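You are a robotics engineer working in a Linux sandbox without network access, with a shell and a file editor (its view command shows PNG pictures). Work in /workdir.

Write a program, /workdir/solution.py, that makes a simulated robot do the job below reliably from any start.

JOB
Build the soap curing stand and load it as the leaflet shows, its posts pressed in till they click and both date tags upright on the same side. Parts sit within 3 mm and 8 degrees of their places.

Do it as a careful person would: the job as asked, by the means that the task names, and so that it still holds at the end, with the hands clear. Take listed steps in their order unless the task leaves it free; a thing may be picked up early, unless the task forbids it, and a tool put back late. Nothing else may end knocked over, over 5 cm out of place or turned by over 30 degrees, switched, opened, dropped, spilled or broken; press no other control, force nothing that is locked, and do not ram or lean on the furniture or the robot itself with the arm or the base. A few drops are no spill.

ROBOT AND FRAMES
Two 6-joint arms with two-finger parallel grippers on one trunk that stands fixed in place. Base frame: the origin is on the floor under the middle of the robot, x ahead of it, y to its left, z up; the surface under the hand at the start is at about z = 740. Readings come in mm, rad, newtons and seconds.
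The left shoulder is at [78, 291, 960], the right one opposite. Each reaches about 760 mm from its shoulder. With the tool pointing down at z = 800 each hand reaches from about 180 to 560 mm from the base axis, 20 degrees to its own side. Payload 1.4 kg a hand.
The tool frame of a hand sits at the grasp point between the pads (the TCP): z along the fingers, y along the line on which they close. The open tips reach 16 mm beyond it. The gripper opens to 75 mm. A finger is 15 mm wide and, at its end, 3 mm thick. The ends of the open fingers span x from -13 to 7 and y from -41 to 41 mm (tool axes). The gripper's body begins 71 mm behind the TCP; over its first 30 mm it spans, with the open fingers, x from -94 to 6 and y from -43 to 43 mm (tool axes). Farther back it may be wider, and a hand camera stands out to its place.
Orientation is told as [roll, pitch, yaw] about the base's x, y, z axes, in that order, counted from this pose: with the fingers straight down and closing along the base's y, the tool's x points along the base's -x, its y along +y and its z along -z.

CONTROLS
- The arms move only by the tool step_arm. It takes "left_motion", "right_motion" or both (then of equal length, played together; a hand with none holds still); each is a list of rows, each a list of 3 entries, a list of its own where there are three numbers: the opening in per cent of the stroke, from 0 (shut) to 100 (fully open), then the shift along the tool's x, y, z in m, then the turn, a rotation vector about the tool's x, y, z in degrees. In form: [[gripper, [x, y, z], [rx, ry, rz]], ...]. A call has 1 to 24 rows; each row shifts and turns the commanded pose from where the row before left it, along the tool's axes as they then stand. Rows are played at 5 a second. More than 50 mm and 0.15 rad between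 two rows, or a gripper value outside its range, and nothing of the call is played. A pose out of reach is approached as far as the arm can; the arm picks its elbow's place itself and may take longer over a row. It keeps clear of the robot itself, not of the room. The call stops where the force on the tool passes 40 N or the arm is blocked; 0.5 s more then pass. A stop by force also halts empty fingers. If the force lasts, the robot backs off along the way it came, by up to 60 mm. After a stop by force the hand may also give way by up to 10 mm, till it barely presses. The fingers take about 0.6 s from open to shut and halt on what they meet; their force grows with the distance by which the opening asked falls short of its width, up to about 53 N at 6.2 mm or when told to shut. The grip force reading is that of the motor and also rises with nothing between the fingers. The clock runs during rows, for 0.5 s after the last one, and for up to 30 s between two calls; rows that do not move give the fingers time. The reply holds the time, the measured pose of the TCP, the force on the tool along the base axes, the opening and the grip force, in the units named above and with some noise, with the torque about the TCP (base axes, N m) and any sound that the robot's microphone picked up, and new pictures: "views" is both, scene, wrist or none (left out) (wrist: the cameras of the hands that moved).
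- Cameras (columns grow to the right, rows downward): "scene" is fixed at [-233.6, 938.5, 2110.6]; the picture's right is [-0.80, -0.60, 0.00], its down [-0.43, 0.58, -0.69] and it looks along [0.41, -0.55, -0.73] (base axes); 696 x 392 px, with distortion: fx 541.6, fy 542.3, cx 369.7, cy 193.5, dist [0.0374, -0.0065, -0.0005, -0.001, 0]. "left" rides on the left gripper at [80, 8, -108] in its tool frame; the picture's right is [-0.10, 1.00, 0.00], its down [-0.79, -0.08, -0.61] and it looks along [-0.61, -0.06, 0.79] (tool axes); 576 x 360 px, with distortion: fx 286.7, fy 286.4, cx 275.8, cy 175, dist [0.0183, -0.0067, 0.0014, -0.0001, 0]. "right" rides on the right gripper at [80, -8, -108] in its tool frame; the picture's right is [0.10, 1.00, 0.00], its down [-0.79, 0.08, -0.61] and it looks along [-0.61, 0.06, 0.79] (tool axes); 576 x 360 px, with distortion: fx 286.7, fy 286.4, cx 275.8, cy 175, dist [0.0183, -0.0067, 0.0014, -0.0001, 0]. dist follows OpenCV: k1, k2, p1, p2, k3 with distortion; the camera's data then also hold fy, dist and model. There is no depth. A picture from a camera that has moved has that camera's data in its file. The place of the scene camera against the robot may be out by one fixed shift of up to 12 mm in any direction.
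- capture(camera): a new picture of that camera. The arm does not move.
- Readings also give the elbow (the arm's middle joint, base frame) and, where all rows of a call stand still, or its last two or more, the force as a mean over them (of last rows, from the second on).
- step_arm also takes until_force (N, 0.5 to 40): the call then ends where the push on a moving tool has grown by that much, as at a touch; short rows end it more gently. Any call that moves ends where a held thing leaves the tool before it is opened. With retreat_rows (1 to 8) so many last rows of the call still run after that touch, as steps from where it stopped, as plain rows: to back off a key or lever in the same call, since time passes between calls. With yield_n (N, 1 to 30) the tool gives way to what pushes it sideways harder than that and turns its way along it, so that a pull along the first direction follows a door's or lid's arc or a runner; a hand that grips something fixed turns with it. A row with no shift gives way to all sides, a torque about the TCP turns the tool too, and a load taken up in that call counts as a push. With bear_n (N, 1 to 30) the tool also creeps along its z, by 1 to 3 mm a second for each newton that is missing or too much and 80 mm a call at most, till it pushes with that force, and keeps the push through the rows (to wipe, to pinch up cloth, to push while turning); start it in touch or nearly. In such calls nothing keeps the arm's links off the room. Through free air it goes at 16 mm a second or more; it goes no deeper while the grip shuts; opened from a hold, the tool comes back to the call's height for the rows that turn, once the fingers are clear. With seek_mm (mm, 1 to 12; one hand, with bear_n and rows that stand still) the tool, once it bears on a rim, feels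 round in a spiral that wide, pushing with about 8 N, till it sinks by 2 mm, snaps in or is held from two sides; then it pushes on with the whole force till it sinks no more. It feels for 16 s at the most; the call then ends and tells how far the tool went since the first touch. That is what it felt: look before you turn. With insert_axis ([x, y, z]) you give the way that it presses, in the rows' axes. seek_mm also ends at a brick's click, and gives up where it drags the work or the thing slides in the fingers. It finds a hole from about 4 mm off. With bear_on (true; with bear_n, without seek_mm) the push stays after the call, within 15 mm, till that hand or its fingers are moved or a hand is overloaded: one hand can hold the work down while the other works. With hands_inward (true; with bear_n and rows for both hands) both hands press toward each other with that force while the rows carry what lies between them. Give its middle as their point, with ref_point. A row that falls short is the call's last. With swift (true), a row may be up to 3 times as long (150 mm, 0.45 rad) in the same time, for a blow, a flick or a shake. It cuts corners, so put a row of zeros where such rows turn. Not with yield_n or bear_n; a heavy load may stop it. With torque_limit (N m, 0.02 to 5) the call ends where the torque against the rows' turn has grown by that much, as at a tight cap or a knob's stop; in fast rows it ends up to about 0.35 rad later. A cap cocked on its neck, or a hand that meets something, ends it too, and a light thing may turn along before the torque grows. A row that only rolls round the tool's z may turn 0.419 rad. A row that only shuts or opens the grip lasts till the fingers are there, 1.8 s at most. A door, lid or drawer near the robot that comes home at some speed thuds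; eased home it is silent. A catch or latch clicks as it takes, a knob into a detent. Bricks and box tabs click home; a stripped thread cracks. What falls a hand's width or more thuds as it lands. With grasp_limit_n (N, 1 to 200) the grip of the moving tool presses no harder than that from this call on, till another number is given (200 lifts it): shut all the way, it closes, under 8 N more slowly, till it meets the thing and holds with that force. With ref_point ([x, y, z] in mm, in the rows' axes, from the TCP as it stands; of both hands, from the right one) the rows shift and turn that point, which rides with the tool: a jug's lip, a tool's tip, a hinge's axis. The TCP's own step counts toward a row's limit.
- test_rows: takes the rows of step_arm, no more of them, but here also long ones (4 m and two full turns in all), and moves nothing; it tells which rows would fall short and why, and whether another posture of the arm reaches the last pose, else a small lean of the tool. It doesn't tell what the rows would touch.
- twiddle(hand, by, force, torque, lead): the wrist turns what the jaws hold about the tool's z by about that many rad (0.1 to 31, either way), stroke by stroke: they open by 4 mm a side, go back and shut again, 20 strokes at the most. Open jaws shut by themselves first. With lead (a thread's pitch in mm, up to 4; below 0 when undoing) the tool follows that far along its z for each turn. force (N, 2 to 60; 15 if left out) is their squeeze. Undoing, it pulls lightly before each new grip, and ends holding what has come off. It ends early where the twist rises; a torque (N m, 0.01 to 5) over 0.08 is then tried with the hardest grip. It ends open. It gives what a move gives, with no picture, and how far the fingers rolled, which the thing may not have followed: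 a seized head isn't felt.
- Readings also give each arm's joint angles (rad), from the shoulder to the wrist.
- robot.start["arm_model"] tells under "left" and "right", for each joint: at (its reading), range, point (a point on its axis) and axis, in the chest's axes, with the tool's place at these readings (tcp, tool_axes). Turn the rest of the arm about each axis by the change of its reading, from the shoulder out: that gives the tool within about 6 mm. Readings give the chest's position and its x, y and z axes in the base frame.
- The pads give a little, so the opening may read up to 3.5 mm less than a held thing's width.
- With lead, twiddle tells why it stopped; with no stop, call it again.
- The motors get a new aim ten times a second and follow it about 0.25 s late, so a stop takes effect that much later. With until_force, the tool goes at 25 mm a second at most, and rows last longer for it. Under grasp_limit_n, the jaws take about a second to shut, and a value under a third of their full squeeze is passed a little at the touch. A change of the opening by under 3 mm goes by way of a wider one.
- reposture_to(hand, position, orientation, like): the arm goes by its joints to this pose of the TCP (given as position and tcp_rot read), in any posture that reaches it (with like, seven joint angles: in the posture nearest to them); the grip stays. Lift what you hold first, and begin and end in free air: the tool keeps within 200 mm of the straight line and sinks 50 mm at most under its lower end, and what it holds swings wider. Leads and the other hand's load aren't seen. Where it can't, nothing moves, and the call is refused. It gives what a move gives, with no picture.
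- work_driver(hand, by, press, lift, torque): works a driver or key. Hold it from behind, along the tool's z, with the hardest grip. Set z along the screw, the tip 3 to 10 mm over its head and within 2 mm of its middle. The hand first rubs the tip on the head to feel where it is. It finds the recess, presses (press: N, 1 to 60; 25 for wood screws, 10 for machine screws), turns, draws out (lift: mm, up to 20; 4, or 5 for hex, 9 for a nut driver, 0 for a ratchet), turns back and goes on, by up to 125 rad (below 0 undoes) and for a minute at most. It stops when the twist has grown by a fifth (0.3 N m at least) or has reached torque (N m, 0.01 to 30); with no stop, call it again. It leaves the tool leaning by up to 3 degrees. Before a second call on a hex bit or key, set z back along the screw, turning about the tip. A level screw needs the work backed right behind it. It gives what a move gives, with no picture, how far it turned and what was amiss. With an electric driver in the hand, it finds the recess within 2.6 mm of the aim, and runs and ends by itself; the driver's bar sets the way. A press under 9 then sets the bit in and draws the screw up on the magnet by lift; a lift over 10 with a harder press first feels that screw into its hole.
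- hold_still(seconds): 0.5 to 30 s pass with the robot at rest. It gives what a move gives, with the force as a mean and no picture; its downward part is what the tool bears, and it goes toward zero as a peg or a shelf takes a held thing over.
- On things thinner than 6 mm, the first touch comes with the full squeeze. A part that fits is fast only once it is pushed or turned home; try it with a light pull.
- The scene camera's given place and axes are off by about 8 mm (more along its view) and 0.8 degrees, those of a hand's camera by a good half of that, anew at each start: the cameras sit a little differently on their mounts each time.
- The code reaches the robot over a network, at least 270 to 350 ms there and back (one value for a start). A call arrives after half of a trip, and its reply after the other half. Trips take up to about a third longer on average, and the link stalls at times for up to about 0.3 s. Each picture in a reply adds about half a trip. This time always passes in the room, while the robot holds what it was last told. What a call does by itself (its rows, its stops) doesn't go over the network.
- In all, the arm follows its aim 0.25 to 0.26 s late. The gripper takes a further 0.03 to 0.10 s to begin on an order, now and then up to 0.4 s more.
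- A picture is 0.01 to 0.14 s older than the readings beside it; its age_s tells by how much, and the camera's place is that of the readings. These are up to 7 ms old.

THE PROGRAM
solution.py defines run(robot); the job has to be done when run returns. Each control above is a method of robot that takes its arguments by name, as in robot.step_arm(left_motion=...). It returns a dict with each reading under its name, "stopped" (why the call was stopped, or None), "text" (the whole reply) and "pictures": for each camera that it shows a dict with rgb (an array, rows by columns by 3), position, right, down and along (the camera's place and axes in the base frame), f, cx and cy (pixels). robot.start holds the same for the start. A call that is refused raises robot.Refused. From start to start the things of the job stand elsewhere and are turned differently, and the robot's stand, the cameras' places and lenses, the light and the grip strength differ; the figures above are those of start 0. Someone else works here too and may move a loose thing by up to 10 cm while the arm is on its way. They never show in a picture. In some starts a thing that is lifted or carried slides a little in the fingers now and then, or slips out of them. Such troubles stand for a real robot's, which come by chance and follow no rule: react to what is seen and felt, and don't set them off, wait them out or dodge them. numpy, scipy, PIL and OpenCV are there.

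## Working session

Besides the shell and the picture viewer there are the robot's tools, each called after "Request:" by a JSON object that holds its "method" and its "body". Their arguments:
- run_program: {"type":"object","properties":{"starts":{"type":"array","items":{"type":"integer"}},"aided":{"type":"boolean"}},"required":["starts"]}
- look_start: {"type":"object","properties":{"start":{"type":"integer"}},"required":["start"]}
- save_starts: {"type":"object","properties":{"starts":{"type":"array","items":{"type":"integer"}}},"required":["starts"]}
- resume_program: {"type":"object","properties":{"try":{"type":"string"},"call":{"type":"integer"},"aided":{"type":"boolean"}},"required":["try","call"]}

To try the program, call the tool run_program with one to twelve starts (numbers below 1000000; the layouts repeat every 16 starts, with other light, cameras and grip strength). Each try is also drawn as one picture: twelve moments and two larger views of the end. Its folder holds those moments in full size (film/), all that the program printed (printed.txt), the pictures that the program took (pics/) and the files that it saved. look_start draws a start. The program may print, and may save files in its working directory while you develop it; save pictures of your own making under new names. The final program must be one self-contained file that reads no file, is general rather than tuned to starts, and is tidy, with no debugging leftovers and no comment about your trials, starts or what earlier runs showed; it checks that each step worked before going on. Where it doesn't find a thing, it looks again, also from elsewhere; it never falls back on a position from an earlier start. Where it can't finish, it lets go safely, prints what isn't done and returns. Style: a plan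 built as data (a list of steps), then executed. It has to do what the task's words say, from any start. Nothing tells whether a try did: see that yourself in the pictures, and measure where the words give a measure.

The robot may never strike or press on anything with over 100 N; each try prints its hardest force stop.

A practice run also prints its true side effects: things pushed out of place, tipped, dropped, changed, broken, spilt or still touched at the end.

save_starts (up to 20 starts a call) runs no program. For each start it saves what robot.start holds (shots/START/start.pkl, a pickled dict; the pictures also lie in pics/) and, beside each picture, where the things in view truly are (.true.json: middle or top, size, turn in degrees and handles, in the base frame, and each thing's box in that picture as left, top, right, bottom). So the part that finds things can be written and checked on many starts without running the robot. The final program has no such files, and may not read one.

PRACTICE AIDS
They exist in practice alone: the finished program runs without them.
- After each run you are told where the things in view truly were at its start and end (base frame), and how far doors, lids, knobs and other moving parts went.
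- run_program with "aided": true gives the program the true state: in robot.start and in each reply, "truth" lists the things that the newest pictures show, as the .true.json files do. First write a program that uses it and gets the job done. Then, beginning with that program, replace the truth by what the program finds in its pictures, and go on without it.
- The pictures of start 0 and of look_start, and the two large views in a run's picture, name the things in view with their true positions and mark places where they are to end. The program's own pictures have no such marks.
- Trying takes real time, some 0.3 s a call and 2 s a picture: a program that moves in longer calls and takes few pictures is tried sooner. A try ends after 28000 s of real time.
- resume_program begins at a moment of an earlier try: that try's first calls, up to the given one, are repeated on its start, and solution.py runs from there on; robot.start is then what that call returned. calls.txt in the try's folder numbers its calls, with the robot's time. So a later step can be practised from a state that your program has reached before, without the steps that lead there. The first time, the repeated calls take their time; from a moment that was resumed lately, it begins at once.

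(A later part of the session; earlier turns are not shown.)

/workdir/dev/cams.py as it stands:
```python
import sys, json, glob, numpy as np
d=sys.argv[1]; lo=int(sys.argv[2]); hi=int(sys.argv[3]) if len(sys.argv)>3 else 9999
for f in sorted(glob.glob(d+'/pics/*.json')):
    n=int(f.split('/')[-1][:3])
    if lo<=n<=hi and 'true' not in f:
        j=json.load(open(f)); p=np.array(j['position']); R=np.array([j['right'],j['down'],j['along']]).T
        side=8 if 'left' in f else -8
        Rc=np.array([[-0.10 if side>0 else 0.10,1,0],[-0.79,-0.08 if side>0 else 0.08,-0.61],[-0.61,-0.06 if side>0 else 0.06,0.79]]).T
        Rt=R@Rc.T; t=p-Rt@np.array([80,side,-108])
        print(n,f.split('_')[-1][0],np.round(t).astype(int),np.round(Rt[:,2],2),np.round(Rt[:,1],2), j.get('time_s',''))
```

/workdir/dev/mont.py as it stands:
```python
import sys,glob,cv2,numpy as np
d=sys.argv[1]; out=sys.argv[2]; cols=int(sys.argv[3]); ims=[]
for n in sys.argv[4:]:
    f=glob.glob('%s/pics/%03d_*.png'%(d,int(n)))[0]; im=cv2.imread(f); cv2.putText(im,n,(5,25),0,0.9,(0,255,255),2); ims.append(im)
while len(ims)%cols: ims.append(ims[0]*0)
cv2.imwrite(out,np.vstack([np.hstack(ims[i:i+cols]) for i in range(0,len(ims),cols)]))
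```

Request:
{"method": "run_program", "body": {"starts": [224,225,226,227,228,229,230,231,232,233,234,236], "aided": false}}

```text
start 224: the program ran to its end; ended at 925 s after 440 calls; force stops 0; side effects: none; picture: runs/040_start224/film.png
truly, at the start (base frame, mm): curing stand base middle [536.0, -72.0, 761.0], turned -90.0 degrees; upper deck middle [396.0, -72.0, 775.0], turned -90.0 degrees; fresh charcoal soap middle [398.0, -339.0, 771.0], turned 89.0 degrees; fresh clay soap middle [553.0, 154.0, 771.0], turned 106.0 degrees; fresh charcoal soap middle [725.0, -335.0, 765.0], turned 139.0 degrees; fresh clay soap middle [368.0, 386.0, 768.0], turned -18.0 degrees; fresh charcoal soap middle [692.0, 231.0, 765.0], turned 63.0 degrees; fresh clay soap middle [387.0, -520.0, 765.0], turned -85.0 degrees; fresh rose soap middle [430.0, 229.0, 771.0], turned 135.0 degrees; fresh honey soap middle [517.0, -306.0, 771.0], turned 156.0 degrees; fresh rose soap middle [544.0, 402.0, 765.0], turned 72.0 degrees; fresh honey soap middle [521.0, -475.0, 771.0], turned 178.0 degrees; fresh rose soap middle [504.0, 246.0, 771.0], turned 168.0 degrees; fresh honey soap middle [418.0, -279.0, 771.0], turned -98.0 degrees; blue date tag middle [348.0, -422.0, 766.0], turned -90.0 degrees; orange date tag middle [348.0, -332.0, 766.0], turned -90.0 degrees
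truly, at the end (base frame, mm): curing stand base middle [536.0, -72.0, 761.0], turned -90.0 degrees; upper deck middle [536.0, -73.0, 875.0], turned -90.0 degrees; fresh charcoal soap middle [536.0, -151.0, 789.0], turned 91.0 degrees; fresh clay soap middle [535.0, -108.0, 789.0], turned -90.0 degrees; fresh charcoal soap middle [537.0, -36.0, 789.0], turned 91.0 degrees; fresh clay soap middle [536.0, 7.0, 789.0], turned -90.0 degrees; fresh charcoal soap middle [537.0, 48.0, 789.0], turned 90.0 degrees; fresh clay soap middle [535.0, -194.0, 789.0], turned -90.0 degrees; fresh rose soap middle [537.0, -151.0, 879.0], turned 91.0 degrees; fresh honey soap middle [537.0, 7.0, 879.0], turned 90.0 degrees; fresh rose soap middle [537.0, -36.0, 879.0], turned 90.0 degrees; fresh honey soap middle [536.0, -193.0, 879.0], turned -89.0 degrees; fresh rose soap middle [535.0, 49.0, 879.0], turned -90.0 degrees; fresh honey soap middle [536.0, -110.0, 879.0], turned -89.0 degrees; blue date tag middle [500.0, -71.0, 784.0], turned 91.0 degrees; corner post middle [502.0, 90.0, 806.0], turned 10.0 degrees
Trying again: the clay soap slipped out of the fingers

start 225: the program ran to its end; ended at 1165 s after 604 calls; force stops 0; side effects: none; picture: runs/040_start225/film.png
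truly, at the start (base frame, mm): curing stand base middle [586.0, -22.0, 761.0], turned -90.0 degrees; upper deck middle [446.0, -22.0, 775.0], turned -90.0 degrees; fresh charcoal soap middle [562.0, -520.0, 765.0], turned 25.0 degrees; fresh clay soap middle [568.0, 389.0, 771.0], turned -37.0 degrees; fresh charcoal soap middle [737.0, -332.0, 765.0], turned 165.0 degrees; fresh clay soap middle [537.0, 275.0, 771.0], turned -14.0 degrees; fresh charcoal soap middle [351.0, 231.0, 765.0], turned 1.0 degrees; fresh clay soap middle [621.0, -434.0, 771.0], turned 0.0 degrees; fresh rose soap middle [614.0, 304.0, 771.0], turned -98.0 degrees; fresh honey soap middle [544.0, -393.0, 771.0], turned 152.0 degrees; fresh rose soap middle [465.0, 470.0, 765.0], turned -64.0 degrees; fresh honey soap middle [433.0, -431.0, 771.0], turned -76.0 degrees; fresh rose soap middle [455.0, 217.0, 771.0], turned -23.0 degrees; fresh honey soap middle [613.0, -253.0, 771.0], turned -161.0 degrees; blue date tag middle [398.0, -372.0, 766.0], turned -90.0 degrees; orange date tag middle [398.0, -282.0, 766.0], turned -90.0 degrees
truly, at the end (base frame, mm): curing stand base middle [589.0, -22.0, 761.0], turned -90.0 degrees; upper deck middle [589.0, -22.0, 875.0], turned -90.0 degrees; fresh charcoal soap middle [589.0, 15.0, 789.0], turned 89.0 degrees; fresh clay soap middle [589.0, 56.0, 789.0], turned -91.0 degrees; fresh charcoal soap middle [590.0, 100.0, 789.0], turned -90.0 degrees; fresh clay soap middle [590.0, -59.0, 789.0], turned -90.0 degrees; fresh charcoal soap middle [588.0, -101.0, 789.0], turned -90.0 degrees; fresh clay soap middle [589.0, -142.0, 789.0], turned 91.0 degrees; fresh rose soap middle [589.0, 98.0, 879.0], turned -91.0 degrees; fresh honey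 soap middle [588.0, -144.0, 879.0], turned 89.0 degrees; fresh rose soap middle [590.0, 13.0, 879.0], turned -91.0 degrees; fresh honey soap middle [590.0, 55.0, 879.0], turned -90.0 degrees; fresh rose soap middle [589.0, -101.0, 879.0], turned -89.0 degrees; fresh honey soap middle [588.0, -58.0, 879.0], turned 90.0 degrees; blue date tag middle [551.0, -21.0, 784.0], turned 90.0 degrees; orange date tag middle [551.0, -21.0, 874.0], turned -90.0 degrees
Trying again: the charcoal soap does not go into its place
Trying again: the post slipped out of the fingers

start 226: the program crashed; ended at 1231 s after 561 calls; force stops 0; side effects: none; picture: runs/040_start226/film.png
truly, at the start (base frame, mm): curing stand base middle [536.0, -222.0, 761.0], turned -90.0 degrees; upper deck middle [396.0, -222.0, 775.0], turned -90.0 degrees; fresh charcoal soap middle [481.0, -523.0, 771.0], turned 3.0 degrees; fresh clay soap middle [641.0, 50.0, 751.0], turned 160.0 degrees; fresh charcoal soap middle [683.0, -514.0, 765.0], turned -9.0 degrees; fresh clay soap middle [320.0, -74.0, 771.0], turned -176.0 degrees; fresh charcoal soap middle [497.0, 140.0, 771.0], turned -147.0 degrees; fresh clay soap middle [628.0, -638.0, 751.0], turned -116.0 degrees; fresh rose soap middle [623.0, 177.0, 751.0], turned -70.0 degrees; fresh honey soap middle [324.0, -671.0, 769.0], turned 16.0 degrees; fresh rose soap middle [435.0, 14.0, 771.0], turned 149.0 degrees; fresh honey soap middle [477.0, -691.0, 765.0], turned -67.0 degrees; fresh rose soap middle [556.0, 278.0, 765.0], turned 120.0 degrees; fresh honey soap middle [483.0, -449.0, 771.0], turned 61.0 degrees; blue date tag middle [348.0, -572.0, 766.0], turned -90.0 degrees; orange date tag middle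 [348.0, -482.0, 766.0], turned -90.0 degrees
truly, at the end (base frame, mm): curing stand base middle [536.0, -222.0, 761.0], turned -90.0 degrees; upper deck middle [536.0, -221.0, 875.0], turned -90.0 degrees; fresh charcoal soap middle [536.0, -187.0, 789.0], turned 90.0 degrees; fresh clay soap middle [535.0, -143.0, 789.0], turned -90.0 degrees; fresh charcoal soap middle [535.0, -300.0, 789.0], turned -90.0 degrees; fresh clay soap middle [536.0, -343.0, 789.0], turned 90.0 degrees; fresh clay soap middle [535.0, -258.0, 789.0], turned 90.0 degrees; fresh rose soap middle [536.0, -185.0, 879.0], turned 90.0 degrees; fresh honey soap middle [536.0, -258.0, 879.0], turned 90.0 degrees; fresh rose soap middle [535.0, -299.0, 879.0], turned 89.0 degrees; fresh honey soap middle [534.0, -342.0, 879.0], turned -90.0 degrees; fresh rose soap middle [537.0, -100.0, 879.0], turned 90.0 degrees; fresh honey soap middle [537.0, -143.0, 879.0], turned 90.0 degrees; blue date tag middle [500.0, -222.0, 784.0], turned -90.0 degrees; orange date tag middle [498.0, -220.0, 874.0], turned 90.0 degrees; corner post middle [570.0, -60.0, 806.0], turned -108.0 degrees
Trying again: the rose soap is not seen in its place
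Traceback (most recent call last):
  File "solution.py", line 2500, in run
    job.work_off(PLAN[:count + 1])
    ~~~~~~~~~~~~^^^^^^^^^^^^^^^^^^
  File "solution.py", line 2450, in work_off
    while not self.attempt(self.advance, steps):
              ~~~~~~~~~~~~^^^^^^^^^^^^^^^^^^^^^
  File "solution.py", line 2422, in attempt
    return action(*arguments)
  File "solution.py", line 2442, in advance
    self.make(self.next_move(self.open_seats(*steps)))
              ~~~~~~~~~~~~~~^^^^^^^^^^^^^^^^^^^^^^^^^
  File "solution.py", line 2357, in next_move
    pairs += min((list(zip(things, own)) for things in itertools.permutations(loose, len(own))),
             ~~~^^^^^^^^^^^^^^^^^^^^^^^^^^^^^^^^^^^^^^^^^^^^^^^^^^^^^^^^^^^^^^^^^^^^^^^^^^^^^^^^
ValueError: min() iterable argument is empty

start 227: the program ran to its end; ended at 960 s after 427 calls; force stops 0; side effects: none; picture: runs/040_start227/film.png
truly, at the start (base frame, mm): curing stand base middle [552.0, -77.0, 761.0], turned 89.0 degrees; upper deck middle [420.0, -119.0, 775.0], turned -92.0 degrees; fresh charcoal soap middle [377.0, -385.0, 771.0], turned -3.0 degrees; fresh clay soap middle [552.0, 233.0, 771.0], turned 72.0 degrees; fresh charcoal soap middle [568.0, -501.0, 771.0], turned 104.0 degrees; fresh clay soap middle [436.0, 225.0, 771.0], turned -90.0 degrees; fresh charcoal soap middle [411.0, 379.0, 769.0], turned 40.0 degrees; fresh clay soap middle [296.0, -281.0, 765.0], turned -178.0 degrees; fresh rose soap middle [432.0, 161.0, 771.0], turned 22.0 degrees; fresh honey soap middle [397.0, -475.0, 771.0], turned 80.0 degrees; fresh rose soap middle [463.0, 292.0, 771.0], turned -33.0 degrees; fresh honey soap middle [463.0, -403.0, 771.0], turned 28.0 degrees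; fresh rose soap middle [575.0, 434.0, 765.0], turned -141.0 degrees; fresh honey soap middle [616.0, -321.0, 769.0], turned -69.0 degrees; blue date tag middle [348.0, -422.0, 766.0], turned -90.0 degrees; orange date tag middle [348.0, -332.0, 766.0], turned -90.0 degrees
truly, at the end (base frame, mm): curing stand base middle [552.0, -77.0, 761.0], turned 89.0 degrees; upper deck middle [553.0, -78.0, 875.0], turned 89.0 degrees; fresh charcoal soap middle [550.0, -198.0, 789.0], turned -91.0 degrees; fresh clay soap middle [555.0, 44.0, 789.0], turned 89.0 degrees; fresh charcoal soap middle [551.0, -113.0, 789.0], turned 89.0 degrees; fresh clay soap middle [554.0, -40.0, 789.0], turned -91.0 degrees; fresh charcoal soap middle [554.0, 2.0, 789.0], turned 89.0 degrees; fresh clay soap middle [550.0, -155.0, 789.0], turned -91.0 degrees; fresh rose soap middle [554.0, -114.0, 879.0], turned 89.0 degrees; fresh honey soap middle [553.0, -41.0, 879.0], turned 89.0 degrees; fresh rose soap middle [552.0, -199.0, 879.0], turned -91.0 degrees; fresh honey soap middle [551.0, -155.0, 879.0], turned 89.0 degrees; fresh rose soap middle [556.0, 0.0, 879.0], turned -91.0 degrees; fresh honey soap middle [554.0, 42.0, 879.0], turned -91.0 degrees; blue date tag middle [587.0, -77.0, 784.0], turned 89.0 degrees; orange date tag middle [589.0, -78.0, 874.0], turned 89.0 degrees

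start 228: the program ran to its end; ended at 951 s after 444 calls; force stops 0; side effects: none; picture: runs/040_start228/film.png
truly, at the start (base frame, mm): curing stand base middle [586.0, -122.0, 761.0], turned -90.0 degrees; upper deck middle [446.0, -122.0, 775.0], turned -90.0 degrees; fresh charcoal soap middle [408.0, -569.0, 765.0], turned -90.0 degrees; fresh clay soap middle [534.0, 156.0, 771.0], turned -60.0 degrees; fresh charcoal soap middle [486.0, -357.0, 771.0], turned -90.0 degrees; fresh clay soap middle [465.0, 393.0, 765.0], turned 15.0 degrees; fresh charcoal soap middle [718.0, 162.0, 765.0], turned 14.0 degrees; fresh clay soap middle [469.0, -411.0, 771.0], turned -123.0 degrees; fresh rose soap middle [588.0, 332.0, 769.0], turned 3.0 degrees; fresh honey soap middle [555.0, -510.0, 771.0], turned 176.0 degrees; fresh rose soap middle [616.0, 135.0, 771.0], turned 29.0 degrees; fresh honey soap middle [635.0, -477.0, 771.0], turned -42.0 degrees; fresh rose soap middle [540.0, 348.0, 765.0], turned -31.0 degrees; fresh honey soap middle [634.0, -404.0, 771.0], turned -97.0 degrees; blue date tag middle [398.0, -472.0, 766.0], turned -90.0 degrees; orange date tag middle [398.0, -382.0, 766.0], turned -90.0 degrees
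truly, at the end (base frame, mm): curing stand base middle [587.0, -122.0, 761.0], turned -90.0 degrees; upper deck middle [587.0, -121.0, 875.0], turned -90.0 degrees; fresh charcoal soap middle [585.0, -87.0, 789.0], turned -90.0 degrees; fresh clay soap middle [588.0, -158.0, 789.0], turned -89.0 degrees; fresh charcoal soap middle [586.0, -201.0, 789.0], turned -90.0 degrees; fresh clay soap middle [587.0, -44.0, 789.0], turned -90.0 degrees; fresh charcoal soap middle [586.0, -2.0, 789.0], turned 91.0 degrees; fresh clay soap middle [586.0, -244.0, 789.0], turned -90.0 degrees; fresh rose soap middle [588.0, -201.0, 879.0], turned -90.0 degrees; fresh honey soap middle [586.0, -158.0, 879.0], turned -90.0 degrees; fresh rose soap middle [588.0, -1.0, 879.0], turned 90.0 degrees; fresh honey soap middle [588.0, -42.0, 879.0], turned -89.0 degrees; fresh rose soap middle [588.0, -86.0, 879.0], turned -90.0 degrees; fresh honey soap middle [587.0, -241.0, 879.0], turned -90.0 degrees; blue date tag middle [551.0, -121.0, 784.0], turned 90.0 degrees; orange date tag middle [549.0, -121.0, 874.0], turned 90.0 degrees

start 229: the program ran to its end; ended at 1153 s after 530 calls; force stops 0; side effects: none; picture: runs/040_start229/film.png
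truly, at the start (base frame, mm): curing stand base middle [536.0, -122.0, 761.0], turned -90.0 degrees; upper deck middle [396.0, -122.0, 775.0], turned -90.0 degrees; fresh charcoal soap middle [418.0, -448.0, 771.0], turned 70.0 degrees; fresh clay soap middle [535.0, 167.0, 771.0], turned 97.0 degrees; fresh charcoal soap middle [436.0, -357.0, 771.0], turned -90.0 degrees; fresh clay soap middle [474.0, 300.0, 771.0], turned 85.0 degrees; fresh charcoal soap middle [415.0, 174.0, 771.0], turned -73.0 degrees; fresh clay soap middle [463.0, -532.0, 771.0], turned -65.0 degrees; fresh rose soap middle [493.0, 233.0, 771.0], turned 72.0 degrees; fresh honey soap middle [300.0, -526.0, 765.0], turned 174.0 degrees; fresh rose soap middle [434.0, 394.0, 765.0], turned 86.0 degrees; fresh honey soap middle [563.0, -441.0, 771.0], turned 97.0 degrees; fresh rose soap middle [630.0, 328.0, 751.0], turned 5.0 degrees; fresh honey soap middle [553.0, -524.0, 771.0], turned 62.0 degrees; blue date tag middle [348.0, -472.0, 766.0], turned -90.0 degrees; orange date tag middle [348.0, -382.0, 766.0], turned -90.0 degrees
truly, at the end (base frame, mm): curing stand base middle [536.0, -122.0, 761.0], turned -90.0 degrees; upper deck middle [537.0, -121.0, 875.0], turned -90.0 degrees; fresh charcoal soap middle [537.0, -86.0, 789.0], turned 90.0 degrees; fresh clay soap middle [537.0, -158.0, 789.0], turned 90.0 degrees; fresh charcoal soap middle [536.0, -200.0, 789.0], turned -90.0 degrees; fresh clay soap middle [537.0, -43.0, 789.0], turned 90.0 degrees; fresh charcoal soap middle [537.0, -2.0, 789.0], turned -91.0 degrees; fresh clay soap middle [536.0, -244.0, 789.0], turned -90.0 degrees; fresh rose soap middle [538.0, 0.0, 879.0], turned 90.0 degrees; fresh honey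 soap middle [536.0, -241.0, 879.0], turned 90.0 degrees; fresh rose soap middle [538.0, -85.0, 879.0], turned 91.0 degrees; fresh honey soap middle [538.0, -157.0, 879.0], turned 90.0 degrees; fresh rose soap middle [538.0, -200.0, 879.0], turned 91.0 degrees; fresh honey soap middle [536.0, -43.0, 879.0], turned 90.0 degrees; blue date tag middle [501.0, -122.0, 784.0], turned 91.0 degrees; orange date tag middle [501.0, -121.0, 874.0], turned 90.0 degrees
Trying again: the charcoal soap is not seen in its place
Trying again: the honey soap slipped out of the fingers
Trying again: the honey soap slipped out of the fingers
Trying again: the rose soap slipped out of the fingers

start 230: the program ran to its end; ended at 934 s after 438 calls; force stops 0; side effects: none; picture: runs/040_start230/film.png
truly, at the start (base frame, mm): curing stand base middle [486.0, -172.0, 761.0], turned -90.0 degrees; upper deck middle [346.0, -172.0, 775.0], turned -90.0 degrees; fresh charcoal soap middle [594.0, -469.0, 765.0], turned 80.0 degrees; fresh clay soap middle [445.0, 171.0, 771.0], turned 121.0 degrees; fresh charcoal soap middle [332.0, -446.0, 771.0], turned 175.0 degrees; fresh clay soap middle [247.0, 66.0, 765.0], turned 180.0 degrees; fresh charcoal soap middle [420.0, 245.0, 771.0], turned -76.0 degrees; fresh clay soap middle [378.0, -379.0, 771.0], turned -80.0 degrees; fresh rose soap middle [585.0, 99.0, 751.0], turned 107.0 degrees; fresh honey soap middle [566.0, -546.0, 769.0], turned 127.0 degrees; fresh rose soap middle [641.0, 149.0, 765.0], turned 165.0 degrees; fresh honey soap middle [500.0, -628.0, 769.0], turned -148.0 degrees; fresh rose soap middle [358.0, 52.0, 771.0], turned 81.0 degrees; fresh honey soap middle [403.0, -457.0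, 771.0], turned -97.0 degrees; blue date tag middle [298.0, -522.0, 766.0], turned -90.0 degrees; orange date tag middle [298.0, -432.0, 766.0], turned -90.0 degrees
truly, at the end (base frame, mm): curing stand base middle [486.0, -172.0, 761.0], turned -90.0 degrees; upper deck middle [486.0, -172.0, 875.0], turned -90.0 degrees; fresh charcoal soap middle [485.0, -251.0, 789.0], turned 90.0 degrees; fresh clay soap middle [487.0, -208.0, 789.0], turned 90.0 degrees; fresh charcoal soap middle [486.0, -136.0, 789.0], turned -89.0 degrees; fresh clay soap middle [487.0, -93.0, 789.0], turned 90.0 degrees; fresh charcoal soap middle [487.0, -51.0, 789.0], turned -90.0 degrees; fresh clay soap middle [485.0, -293.0, 789.0], turned -90.0 degrees; fresh rose soap middle [485.0, -135.0, 879.0], turned 90.0 degrees; fresh honey soap middle [486.0, -209.0, 879.0], turned -90.0 degrees; fresh rose soap middle [487.0, -52.0, 879.0], turned 90.0 degrees; fresh honey soap middle [486.0, -293.0, 879.0], turned -90.0 degrees; fresh rose soap middle [487.0, -250.0, 879.0], turned 90.0 degrees; fresh honey soap middle [486.0, -94.0, 879.0], turned -90.0 degrees; blue date tag middle [450.0, -172.0, 784.0], turned 90.0 degrees; orange date tag middle [449.0, -171.0, 874.0], turned 90.0 degrees

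start 231: the program ran to its end; ended at 911 s after 412 calls; force stops 0; side effects: none; picture: runs/040_start231/film.png
truly, at the start (base frame, mm): curing stand base middle [486.0, -122.0, 761.0], turned -90.0 degrees; upper deck middle [346.0, -122.0, 775.0], turned -90.0 degrees; fresh charcoal soap middle [519.0, -590.0, 765.0], turned 53.0 degrees; fresh clay soap middle [419.0, 292.0, 771.0], turned 170.0 degrees; fresh charcoal soap middle [386.0, -357.0, 771.0], turned -90.0 degrees; fresh clay soap middle [345.0, 399.0, 765.0], turned -153.0 degrees; fresh charcoal soap middle [500.0, 220.0, 771.0], turned -72.0 degrees; fresh clay soap middle [488.0, -340.0, 771.0], turned -67.0 degrees; fresh rose soap middle [497.0, 289.0, 771.0], turned 70.0 degrees; fresh honey soap middle [564.0, -410.0, 769.0], turned 67.0 degrees; fresh rose soap middle [624.0, 253.0, 765.0], turned -62.0 degrees; fresh honey soap middle [473.0, -469.0, 771.0], turned -59.0 degrees; fresh rose soap middle [565.0, 146.0, 765.0], turned 3.0 degrees; fresh honey soap middle [318.0, -544.0, 771.0], turned 94.0 degrees; blue date tag middle [298.0, -472.0, 766.0], turned -90.0 degrees; orange date tag middle [298.0, -382.0, 766.0], turned -90.0 degrees
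truly, at the end (base frame, mm): curing stand base middle [486.0, -122.0, 761.0], turned -90.0 degrees; upper deck middle [486.0, -123.0, 875.0], turned -90.0 degrees; fresh charcoal soap middle [486.0, -201.0, 789.0], turned 90.0 degrees; fresh clay soap middle [487.0, -159.0, 789.0], turned 89.0 degrees; fresh charcoal soap middle [487.0, -87.0, 789.0], turned -90.0 degrees; fresh clay soap middle [487.0, -45.0, 789.0], turned -90.0 degrees; fresh charcoal soap middle [485.0, -2.0, 789.0], turned -90.0 degrees; fresh clay soap middle [486.0, -244.0, 789.0], turned -90.0 degrees; fresh rose soap middle [486.0, -3.0, 879.0], turned 90.0 degrees; fresh honey soap middle [486.0, -160.0, 879.0], turned 90.0 degrees; fresh rose soap middle [486.0, -87.0, 879.0], turned -90.0 degrees; fresh honey soap middle [486.0, -44.0, 879.0], turned -90.0 degrees; fresh rose soap middle [485.0, -202.0, 879.0], turned 90.0 degrees; fresh honey soap middle [486.0, -244.0, 879.0], turned 90.0 degrees; blue date tag middle [450.0, -123.0, 784.0], turned 90.0 degrees; orange date tag middle [448.0, -124.0, 874.0], turned -90.0 degrees

start 232: the program ran to its end; ended at 950 s after 455 calls; force stops 0; side effects: none; picture: runs/040_start232/film.png
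truly, at the start (base frame, mm): curing stand base middle [586.0, -122.0, 761.0], turned -90.0 degrees; upper deck middle [446.0, -122.0, 775.0], turned -90.0 degrees; fresh charcoal soap middle [603.0, -382.0, 771.0], turned 102.0 degrees; fresh clay soap middle [613.0, 188.0, 771.0], turned -47.0 degrees; fresh charcoal soap middle [484.0, -586.0, 751.0], turned -76.0 degrees; fresh clay soap middle [496.0, 415.0, 765.0], turned 110.0 degrees; fresh charcoal soap middle [611.0, 114.0, 771.0], turned 82.0 degrees; fresh clay soap middle [486.0, -481.0, 771.0], turned -90.0 degrees; fresh rose soap middle [703.0, 198.0, 765.0], turned -179.0 degrees; fresh honey soap middle [496.0, -429.0, 771.0], turned -65.0 degrees; fresh rose soap middle [485.0, 242.0, 771.0], turned 106.0 degrees; fresh honey soap middle [623.0, -532.0, 771.0], turned 9.0 degrees; fresh rose soap middle [581.0, 264.0, 771.0], turned -118.0 degrees; fresh honey soap middle [377.0, -563.0, 770.0], turned 126.0 degrees; blue date tag middle [398.0, -472.0, 766.0], turned -90.0 degrees; orange date tag middle [398.0, -382.0, 766.0], turned -90.0 degrees
truly, at the end (base frame, mm): curing stand base middle [587.0, -122.0, 761.0], turned -90.0 degrees; upper deck middle [587.0, -121.0, 875.0], turned -90.0 degrees; fresh charcoal soap middle [587.0, -200.0, 789.0], turned 90.0 degrees; fresh clay soap middle [588.0, -158.0, 789.0], turned -91.0 degrees; fresh charcoal soap middle [587.0, -87.0, 789.0], turned 90.0 degrees; fresh clay soap middle [586.0, -42.0, 789.0], turned 90.0 degrees; fresh charcoal soap middle [588.0, -1.0, 789.0], turned 90.0 degrees; fresh clay soap middle [588.0, -243.0, 789.0], turned -90.0 degrees; fresh rose soap middle [586.0, 0.0, 879.0], turned -90.0 degrees; fresh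 honey soap middle [587.0, -241.0, 879.0], turned -90.0 degrees; fresh rose soap middle [589.0, -200.0, 879.0], turned 90.0 degrees; fresh honey soap middle [588.0, -42.0, 879.0], turned 91.0 degrees; fresh rose soap middle [586.0, -85.0, 879.0], turned -90.0 degrees; fresh honey soap middle [588.0, -156.0, 879.0], turned -90.0 degrees; blue date tag middle [551.0, -121.0, 784.0], turned 90.0 degrees; orange date tag middle [550.0, -121.0, 874.0], turned 90.0 degrees

start 233: the program ran to its end; ended at 1012 s after 472 calls; force stops 0; side effects: none; picture: runs/040_start233/film.png
truly, at the start (base frame, mm): curing stand base middle [586.0, -72.0, 761.0], turned -90.0 degrees; upper deck middle [436.0, -94.0, 775.0], turned 95.0 degrees; fresh charcoal soap middle [503.0, -311.0, 771.0], turned -87.0 degrees; fresh clay soap middle [530.0, 352.0, 771.0], turned 7.0 degrees; fresh charcoal soap middle [400.0, -538.0, 751.0], turned -80.0 degrees; fresh clay soap middle [592.0, 152.0, 771.0], turned 86.0 degrees; fresh charcoal soap middle [668.0, 338.0, 769.0], turned -58.0 degrees; fresh clay soap middle [687.0, -484.0, 751.0], turned 9.0 degrees; fresh rose soap middle [434.0, 450.0, 765.0], turned -72.0 degrees; fresh honey soap middle [527.0, -370.0, 771.0], turned -120.0 degrees; fresh rose soap middle [603.0, 241.0, 771.0], turned -17.0 degrees; fresh honey soap middle [497.0, -511.0, 770.0], turned 28.0 degrees; fresh rose soap middle [482.0, 200.0, 771.0], turned 132.0 degrees; fresh honey soap middle [662.0, -370.0, 769.0], turned 107.0 degrees; blue date tag middle [398.0, -422.0, 766.0], turned -90.0 degrees; orange date tag middle [398.0, -332.0, 766.0], turned -90.0 degrees
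truly, at the end (base frame, mm): curing stand base middle [586.0, -72.0, 761.0], turned -90.0 degrees; upper deck middle [587.0, -71.0, 875.0], turned -90.0 degrees; fresh charcoal soap middle [588.0, -150.0, 789.0], turned -90.0 degrees; fresh clay soap middle [587.0, 7.0, 789.0], turned 90.0 degrees; fresh charcoal soap middle [587.0, -37.0, 789.0], turned -90.0 degrees; fresh clay soap middle [588.0, -193.0, 789.0], turned 90.0 degrees; fresh charcoal soap middle [587.0, 48.0, 789.0], turned -91.0 degrees; fresh clay soap middle [585.0, -107.0, 789.0], turned -90.0 degrees; fresh rose soap middle [588.0, 49.0, 879.0], turned -90.0 degrees; fresh honey soap middle [588.0, -191.0, 879.0], turned -90.0 degrees; fresh rose soap middle [588.0, -35.0, 879.0], turned -90.0 degrees; fresh honey soap middle [588.0, -108.0, 879.0], turned 90.0 degrees; fresh rose soap middle [588.0, -150.0, 879.0], turned 90.0 degrees; fresh honey soap middle [586.0, 7.0, 879.0], turned 90.0 degrees; blue date tag middle [550.0, -72.0, 784.0], turned 90.0 degrees; orange date tag middle [550.0, -71.0, 874.0], turned 90.0 degrees

start 234: the program ran to its end; ended at 971 s after 454 calls; force stops 0; side effects: none; picture: runs/040_start234/film.png
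truly, at the start (base frame, mm): curing stand base middle [586.0, -22.0, 761.0], turned -90.0 degrees; upper deck middle [446.0, -22.0, 775.0], turned -90.0 degrees; fresh charcoal soap middle [513.0, -320.0, 771.0], turned 2.0 degrees; fresh clay soap middle [548.0, 345.0, 771.0], turned -1.0 degrees; fresh charcoal soap middle [552.0, -418.0, 771.0], turned -85.0 degrees; fresh clay soap middle [475.0, 343.0, 771.0], turned 139.0 degrees; fresh charcoal soap middle [613.0, 373.0, 771.0], turned 94.0 degrees; fresh clay soap middle [443.0, -287.0, 771.0], turned 174.0 degrees; fresh rose soap middle [472.0, 437.0, 768.0], turned 14.0 degrees; fresh honey soap middle [734.0, -311.0, 765.0], turned 68.0 degrees; fresh rose soap middle [625.0, 214.0, 771.0], turned -46.0 degrees; fresh honey soap middle [456.0, -517.0, 765.0], turned 43.0 degrees; fresh rose soap middle [486.0, 213.0, 771.0], turned -90.0 degrees; fresh honey soap middle [661.0, -427.0, 765.0], turned -7.0 degrees; blue date tag middle [398.0, -372.0, 766.0], turned -90.0 degrees; orange date tag middle [398.0, -282.0, 766.0], turned -90.0 degrees
truly, at the end (base frame, mm): curing stand base middle [586.0, -22.0, 761.0], turned -90.0 degrees; upper deck middle [587.0, -21.0, 875.0], turned -90.0 degrees; fresh charcoal soap middle [587.0, -100.0, 789.0], turned 90.0 degrees; fresh clay soap middle [587.0, -59.0, 789.0], turned -89.0 degrees; fresh charcoal soap middle [585.0, 15.0, 789.0], turned -90.0 degrees; fresh clay soap middle [586.0, 57.0, 789.0], turned 90.0 degrees; fresh charcoal soap middle [587.0, 99.0, 789.0], turned 91.0 degrees; fresh clay soap middle [586.0, -142.0, 789.0], turned -90.0 degrees; fresh rose soap middle [586.0, 99.0, 879.0], turned -90.0 degrees; fresh honey soap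 middle [588.0, 58.0, 879.0], turned 89.0 degrees; fresh rose soap middle [588.0, -100.0, 879.0], turned -90.0 degrees; fresh honey soap middle [588.0, -57.0, 879.0], turned 90.0 degrees; fresh rose soap middle [588.0, 14.0, 879.0], turned -90.0 degrees; fresh honey soap middle [588.0, -141.0, 879.0], turned 91.0 degrees; blue date tag middle [549.0, -21.0, 784.0], turned 90.0 degrees; orange date tag middle [549.0, -21.0, 874.0], turned -90.0 degrees

start 236: the program ran to its end; ended at 1244 s after 571 calls; force stops 0; side effects: none; picture: runs/040_start236/film.png
truly, at the start (base frame, mm): curing stand base middle [586.0, -172.0, 761.0], turned -90.0 degrees; upper deck middle [446.0, -172.0, 775.0], turned -90.0 degrees; fresh charcoal soap middle [477.0, -449.0, 771.0], turned 88.0 degrees; fresh clay soap middle [612.0, 54.0, 771.0], turned -82.0 degrees; fresh charcoal soap middle [595.0, -507.0, 771.0], turned -126.0 degrees; fresh clay soap middle [422.0, 333.0, 765.0], turned -26.0 degrees; fresh charcoal soap middle [498.0, 308.0, 765.0], turned 154.0 degrees; fresh clay soap middle [665.0, -439.0, 765.0], turned 174.0 degrees; fresh rose soap middle [457.0, 123.0, 771.0], turned -40.0 degrees; fresh honey soap middle [383.0, -622.0, 765.0], turned -105.0 degrees; fresh rose soap middle [544.0, 85.0, 771.0], turned -12.0 degrees; fresh honey soap middle [624.0, -639.0, 751.0], turned 100.0 degrees; fresh rose soap middle [568.0, 332.0, 765.0], turned -151.0 degrees; fresh honey soap middle [591.0, -407.0, 771.0], turned -90.0 degrees; blue date tag middle [398.0, -522.0, 766.0], turned -90.0 degrees; orange date tag middle [398.0, -432.0, 766.0], turned -90.0 degrees
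truly, at the end (base frame, mm): curing stand base middle [587.0, -172.0, 761.0], turned -90.0 degrees; upper deck middle [588.0, -172.0, 875.0], turned -90.0 degrees; fresh charcoal soap middle [588.0, -250.0, 789.0], turned 90.0 degrees; fresh clay soap middle [589.0, -292.0, 789.0], turned -90.0 degrees; fresh charcoal soap middle [587.0, -137.0, 789.0], turned -89.0 degrees; fresh clay soap middle [588.0, -94.0, 789.0], turned -90.0 degrees; fresh charcoal soap middle [586.0, -50.0, 789.0], turned 90.0 degrees; fresh clay soap middle [589.0, -209.0, 789.0], turned 90.0 degrees; fresh rose soap middle [590.0, -250.0, 879.0], turned -90.0 degrees; fresh honey soap middle [589.0, -93.0, 879.0], turned -89.0 degrees; fresh rose soap middle [588.0, -52.0, 879.0], turned 91.0 degrees; fresh honey soap middle [590.0, -207.0, 879.0], turned -89.0 degrees; fresh rose soap middle [589.0, -136.0, 879.0], turned -89.0 degrees; fresh honey soap middle [590.0, -293.0, 879.0], turned -90.0 degrees; blue date tag middle [551.0, -172.0, 784.0], turned 91.0 degrees; orange date tag middle [553.0, -172.0, 874.0], turned 90.0 degrees
Trying again: the honey soap does not go into its place
```

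```bash
cd /workdir; python dev/cams.py runs/040_start226 0 | tail -62 | cut -c1-64; python dev/cams.py runs/040_start224 0 | tail -4 | cut -c1-64; python dev/mont.py runs/040_start224 v/m2.png 2 $(python dev/cams.py runs/040_start224 0 | tail -4 | cut -d' ' -f1)
```

```text
408 r [ 582 -138  931] [ 0.21  0.59 -0.78] [-0.94  0.35  0.02] 
411 r [254 198 923] [ 0.54  0.16 -0.83] [-0.14  0.99  0.1 ] 
413 r [319 107 930] [ 0.33  0.53 -0.78] [-0.8   0.61  0.07] 
415 r [427  83 930] [-0.09  0.61 -0.78] [-1.   -0.14  0.02] 
418 r [425  11 846] [ 0.14  0.29 -0.95] [-0.83  0.57  0.05] 
423 r [ 534 -304  926] [ 0.31  0.04 -0.95] [0.08 1.   0.07] 
428 r [ 535 -299  897] [ 0.31  0.03 -0.95] [0.08 1.   0.06] 
431 r [ 532 -299  927] [ 0.31  0.03 -0.95] [0.08 1.   0.06] 
433 r [ 482 -242 1037] [ 0.28 -0.2  -0.94] [0.76 0.65 0.09] 
435 r [ 456 -325 1040] [ 0.38  0.11 -0.92] [-0.19  0.99  0.04] 
437 r [ 321 -672  842] [ 0.18 -0.39 -0.9 ] [0.98 0.21 0.11] 
444 r [ 528 -258  916] [ 0.53  0.02 -0.85] [0.06 1.   0.07] 
452 r [ 533 -257  893] [ 0.55  0.04 -0.84] [0.06 1.   0.08] 
455 r [ 525 -256  924] [ 0.54  0.04 -0.84] [0.06 1.   0.08] 
457 r [ 462 -442  857] [ 0.49 -0.22 -0.84] [0.54 0.84 0.09] 
462 r [ 521 -141  933] [ 0.54  0.04 -0.84] [0.05 1.   0.09] 
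468 r [ 522 -140  904] [ 0.53  0.04 -0.84] [0.06 1.   0.09] 
471 r [ 516 -140  935] [ 0.54  0.05 -0.84] [0.06 1.   0.1 ] 
474 l [506 251 848] [ 0.72  0.35 -0.6 ] [-0.46  0.89 -0.04] 
479 l [ 504 -105  936] [ 0.79 -0.06 -0.61] [ 0.04  1.   -0.05] 
485 l [ 505 -102  908] [ 0.79 -0.04 -0.6 ] [ 0.02  1.   -0.04] 
488 l [ 491 -105  937] [ 0.8  -0.05 -0.59] [ 0.02  1.   -0.06] 
493 r [ 470 -681  837] [ 0.25 -0.47 -0.85] [0.94 0.35 0.08] 
495 r [ 469 -696  816] [ 0.25 -0.48 -0.84] [0.95 0.33 0.09] 
504 r [ 539 -341  923] [ 0.04 -0.47 -0.88] [ 1.   -0.09  0.09] 
509 r [ 538 -344  893] [ 0.03 -0.48 -0.87] [ 1.   -0.08  0.08] 
512 r [ 539 -334  925] [ 0.04 -0.48 -0.87] [ 1.   -0.08  0.09] 
515 l [597 173 828] [ 0.68 -0.07 -0.73] [ 0.07  1.   -0.03] 
517 l [602 175 799] [ 0.67 -0.06 -0.73] [ 0.06  1.   -0.03] 
527 l [ 370 -138  805] [ 0.65  0.14 -0.74] [ 0.26 -0.97  0.04] 
533 l [ 358 -141  810] [ 0.66  0.15 -0.73] [ 0.26 -0.97  0.04] 
537 r [ 382 -144  847] [-0.04  0.29 -0.95] [-0.99 -0.18 -0.01] 
542 r [ 534 -184  922] [ 0.3   0.05 -0.95] [0.08 1.   0.08] 
548 r [ 535 -184  896] [ 0.3   0.05 -0.95] [0.08 1.   0.08] 
551 r [ 532 -183  926] [ 0.3   0.05 -0.95] [0.09 1.   0.08] 
553 r [ 456 -210 1040] [ 0.38  0.   -0.92] [0.17 0.99 0.08] 
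555 r [ 463 -127 1009] [ 0.38 -0.4  -0.84] [0.82 0.58 0.1 ] 
557 r [ 347 -479  848] [ 0.05 -0.24 -0.97] [ 1.   -0.09  0.07] 
563 r [ 495 -232  957] [ 0.13  0.3  -0.94] [-1.   0.1 -0.1] 
566 r [ 492 -230  919] [ 0.11  0.27 -0.95] [-1.    0.08 -0.09] 
571 r [ 494 -227  895] [ 0.12  0.27 -0.95] [-1.    0.08 -0.1 ] 
574 r [ 493 -231  925] [ 0.12  0.27 -0.95] [-1.    0.09 -0.1 ] 
577 r [ 427 -190 1033] [ 0.35 -0.07 -0.93] [0.4  0.92 0.09] 
579 r [ 436 -276 1034] [ 0.31  0.24 -0.92] [-0.58  0.82  0.02] 
581 r [ 453 -155 1046] [ 0.36 -0.03 -0.93] [0.34 0.94 0.1 ] 
583 r [ 471 -247 1044] [ 0.29  0.26 -0.92] [-0.63  0.78  0.02] 
585 r [ 409 -213 1019] [ 0.58  0.18 -0.79] [-0.2   0.98  0.08] 
587 r [ 451  -83 1045] [ 0.38  0.01 -0.92] [0.2  0.98 0.09] 
589 r [ 481 -170 1042] [ 0.24  0.3  -0.92] [-0.75  0.67  0.03] 
591 r [ 416 -146 1020] [ 0.54  0.27 -0.79] [-0.35  0.94  0.09] 
593 r [ 456 -349 1044] [ 0.36  0.19 -0.91] [-0.42  0.91  0.02] 
595 r [ 462 -253 1043] [ 0.33 -0.12 -0.93] [0.55 0.83 0.09] 
597 r [ 473 -186 1012] [ 0.31 -0.45 -0.84] [0.9  0.43 0.1 ] 
599 r [ 539 -186  956] [ 0.35 -0.1  -0.93] [0.46 0.89 0.07] 
601 r [ 553 -282  955] [ 0.31  0.24 -0.92] [-0.56  0.83  0.03] 
603 r [ 532 -234  956] [ 0.37  0.09 -0.92] [-0.08  1.    0.07] 
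606 r [ 414 -240  977] [ 0.02  0.19 -0.98] [1.   0.13 0.04] 
608 r [ 313 -237  959] [ 0.36  0.12 -0.92] [-0.15  0.99  0.08] 
610 r [ 424 -320  955] [-0.02  0.36 -0.93] [-1.   -0.13 -0.03] 
612 r [ 419 -188 1044] [ 0.35 -0.06 -0.93] [0.4  0.92 0.09] 
614 r [ 449 -297 1043] [ 0.25  0.31 -0.92] [-0.77  0.64  0.01] 
616 r [ 415 -116 1011] [ 0.37 -0.39 -0.84] [0.81 0.59 0.09] 
483 r [ 419  -69 1032] [ 0.35 -0.02 -0.94] [-0.01  1.   -0.02] 
485 r [ 457 -139 1030] [ 0.19  0.27 -0.94] [-0.86  0.51 -0.03] 
487 r [ 419  -68 1030] [ 0.35 -0.02 -0.93] [-0.01  1.   -0.03] 
489 r [ 458 -140 1031] [ 0.19  0.27 -0.94] [-0.87  0.51 -0.03] 
```

View /workdir/v/m2.png

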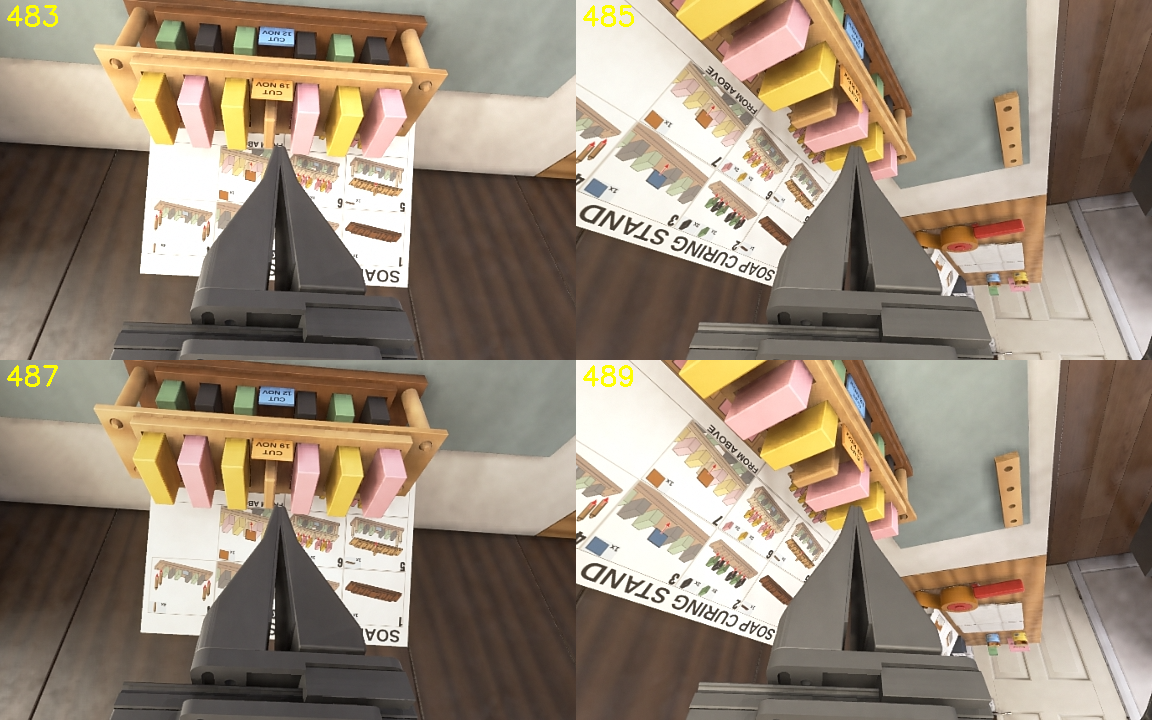

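```bash
cd /workdir && python dev/mont.py runs/040_start226 v/m1.png 3 574 577 579 581 587 593 599 608 612
```

```text
(no output)
```

View /workdir/v/m1.png

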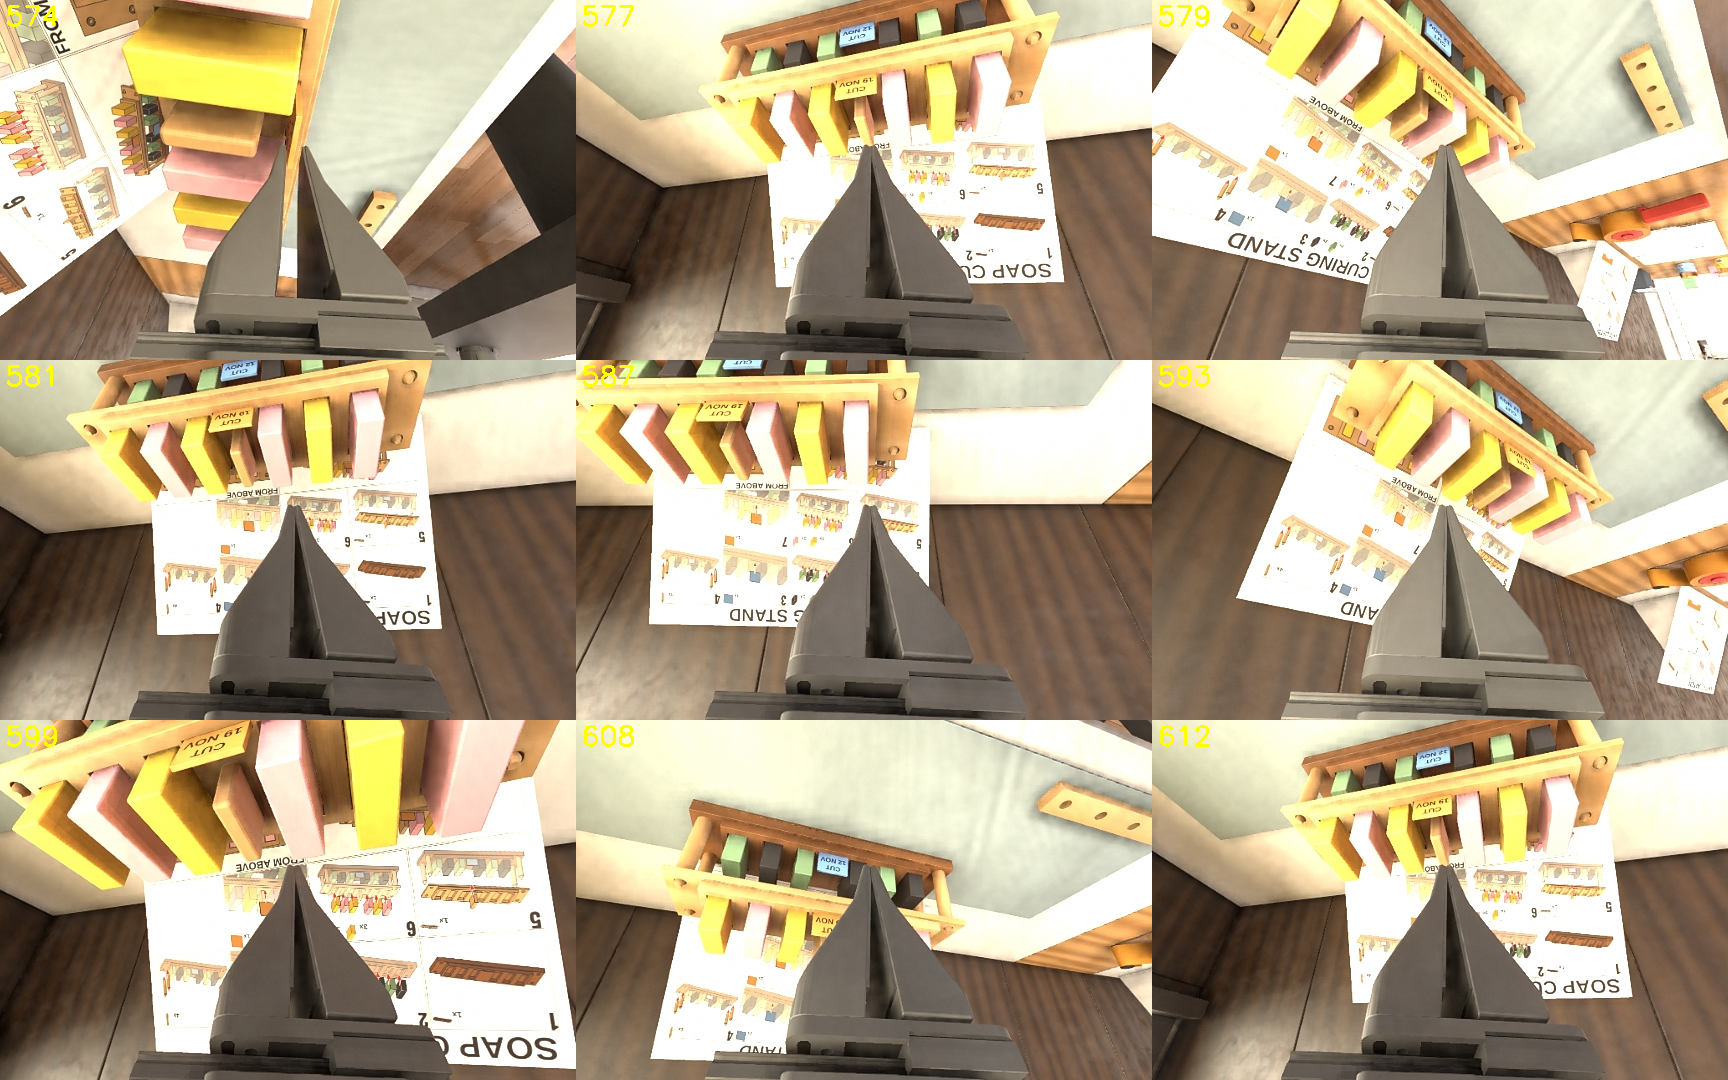

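Request:
{"method": "save_starts", "body": {"starts": [226]}}

```text
shots/226: start.pkl, pics/000_scene.true.json, pics/000_right.true.json, pics/000_left.true.json
```

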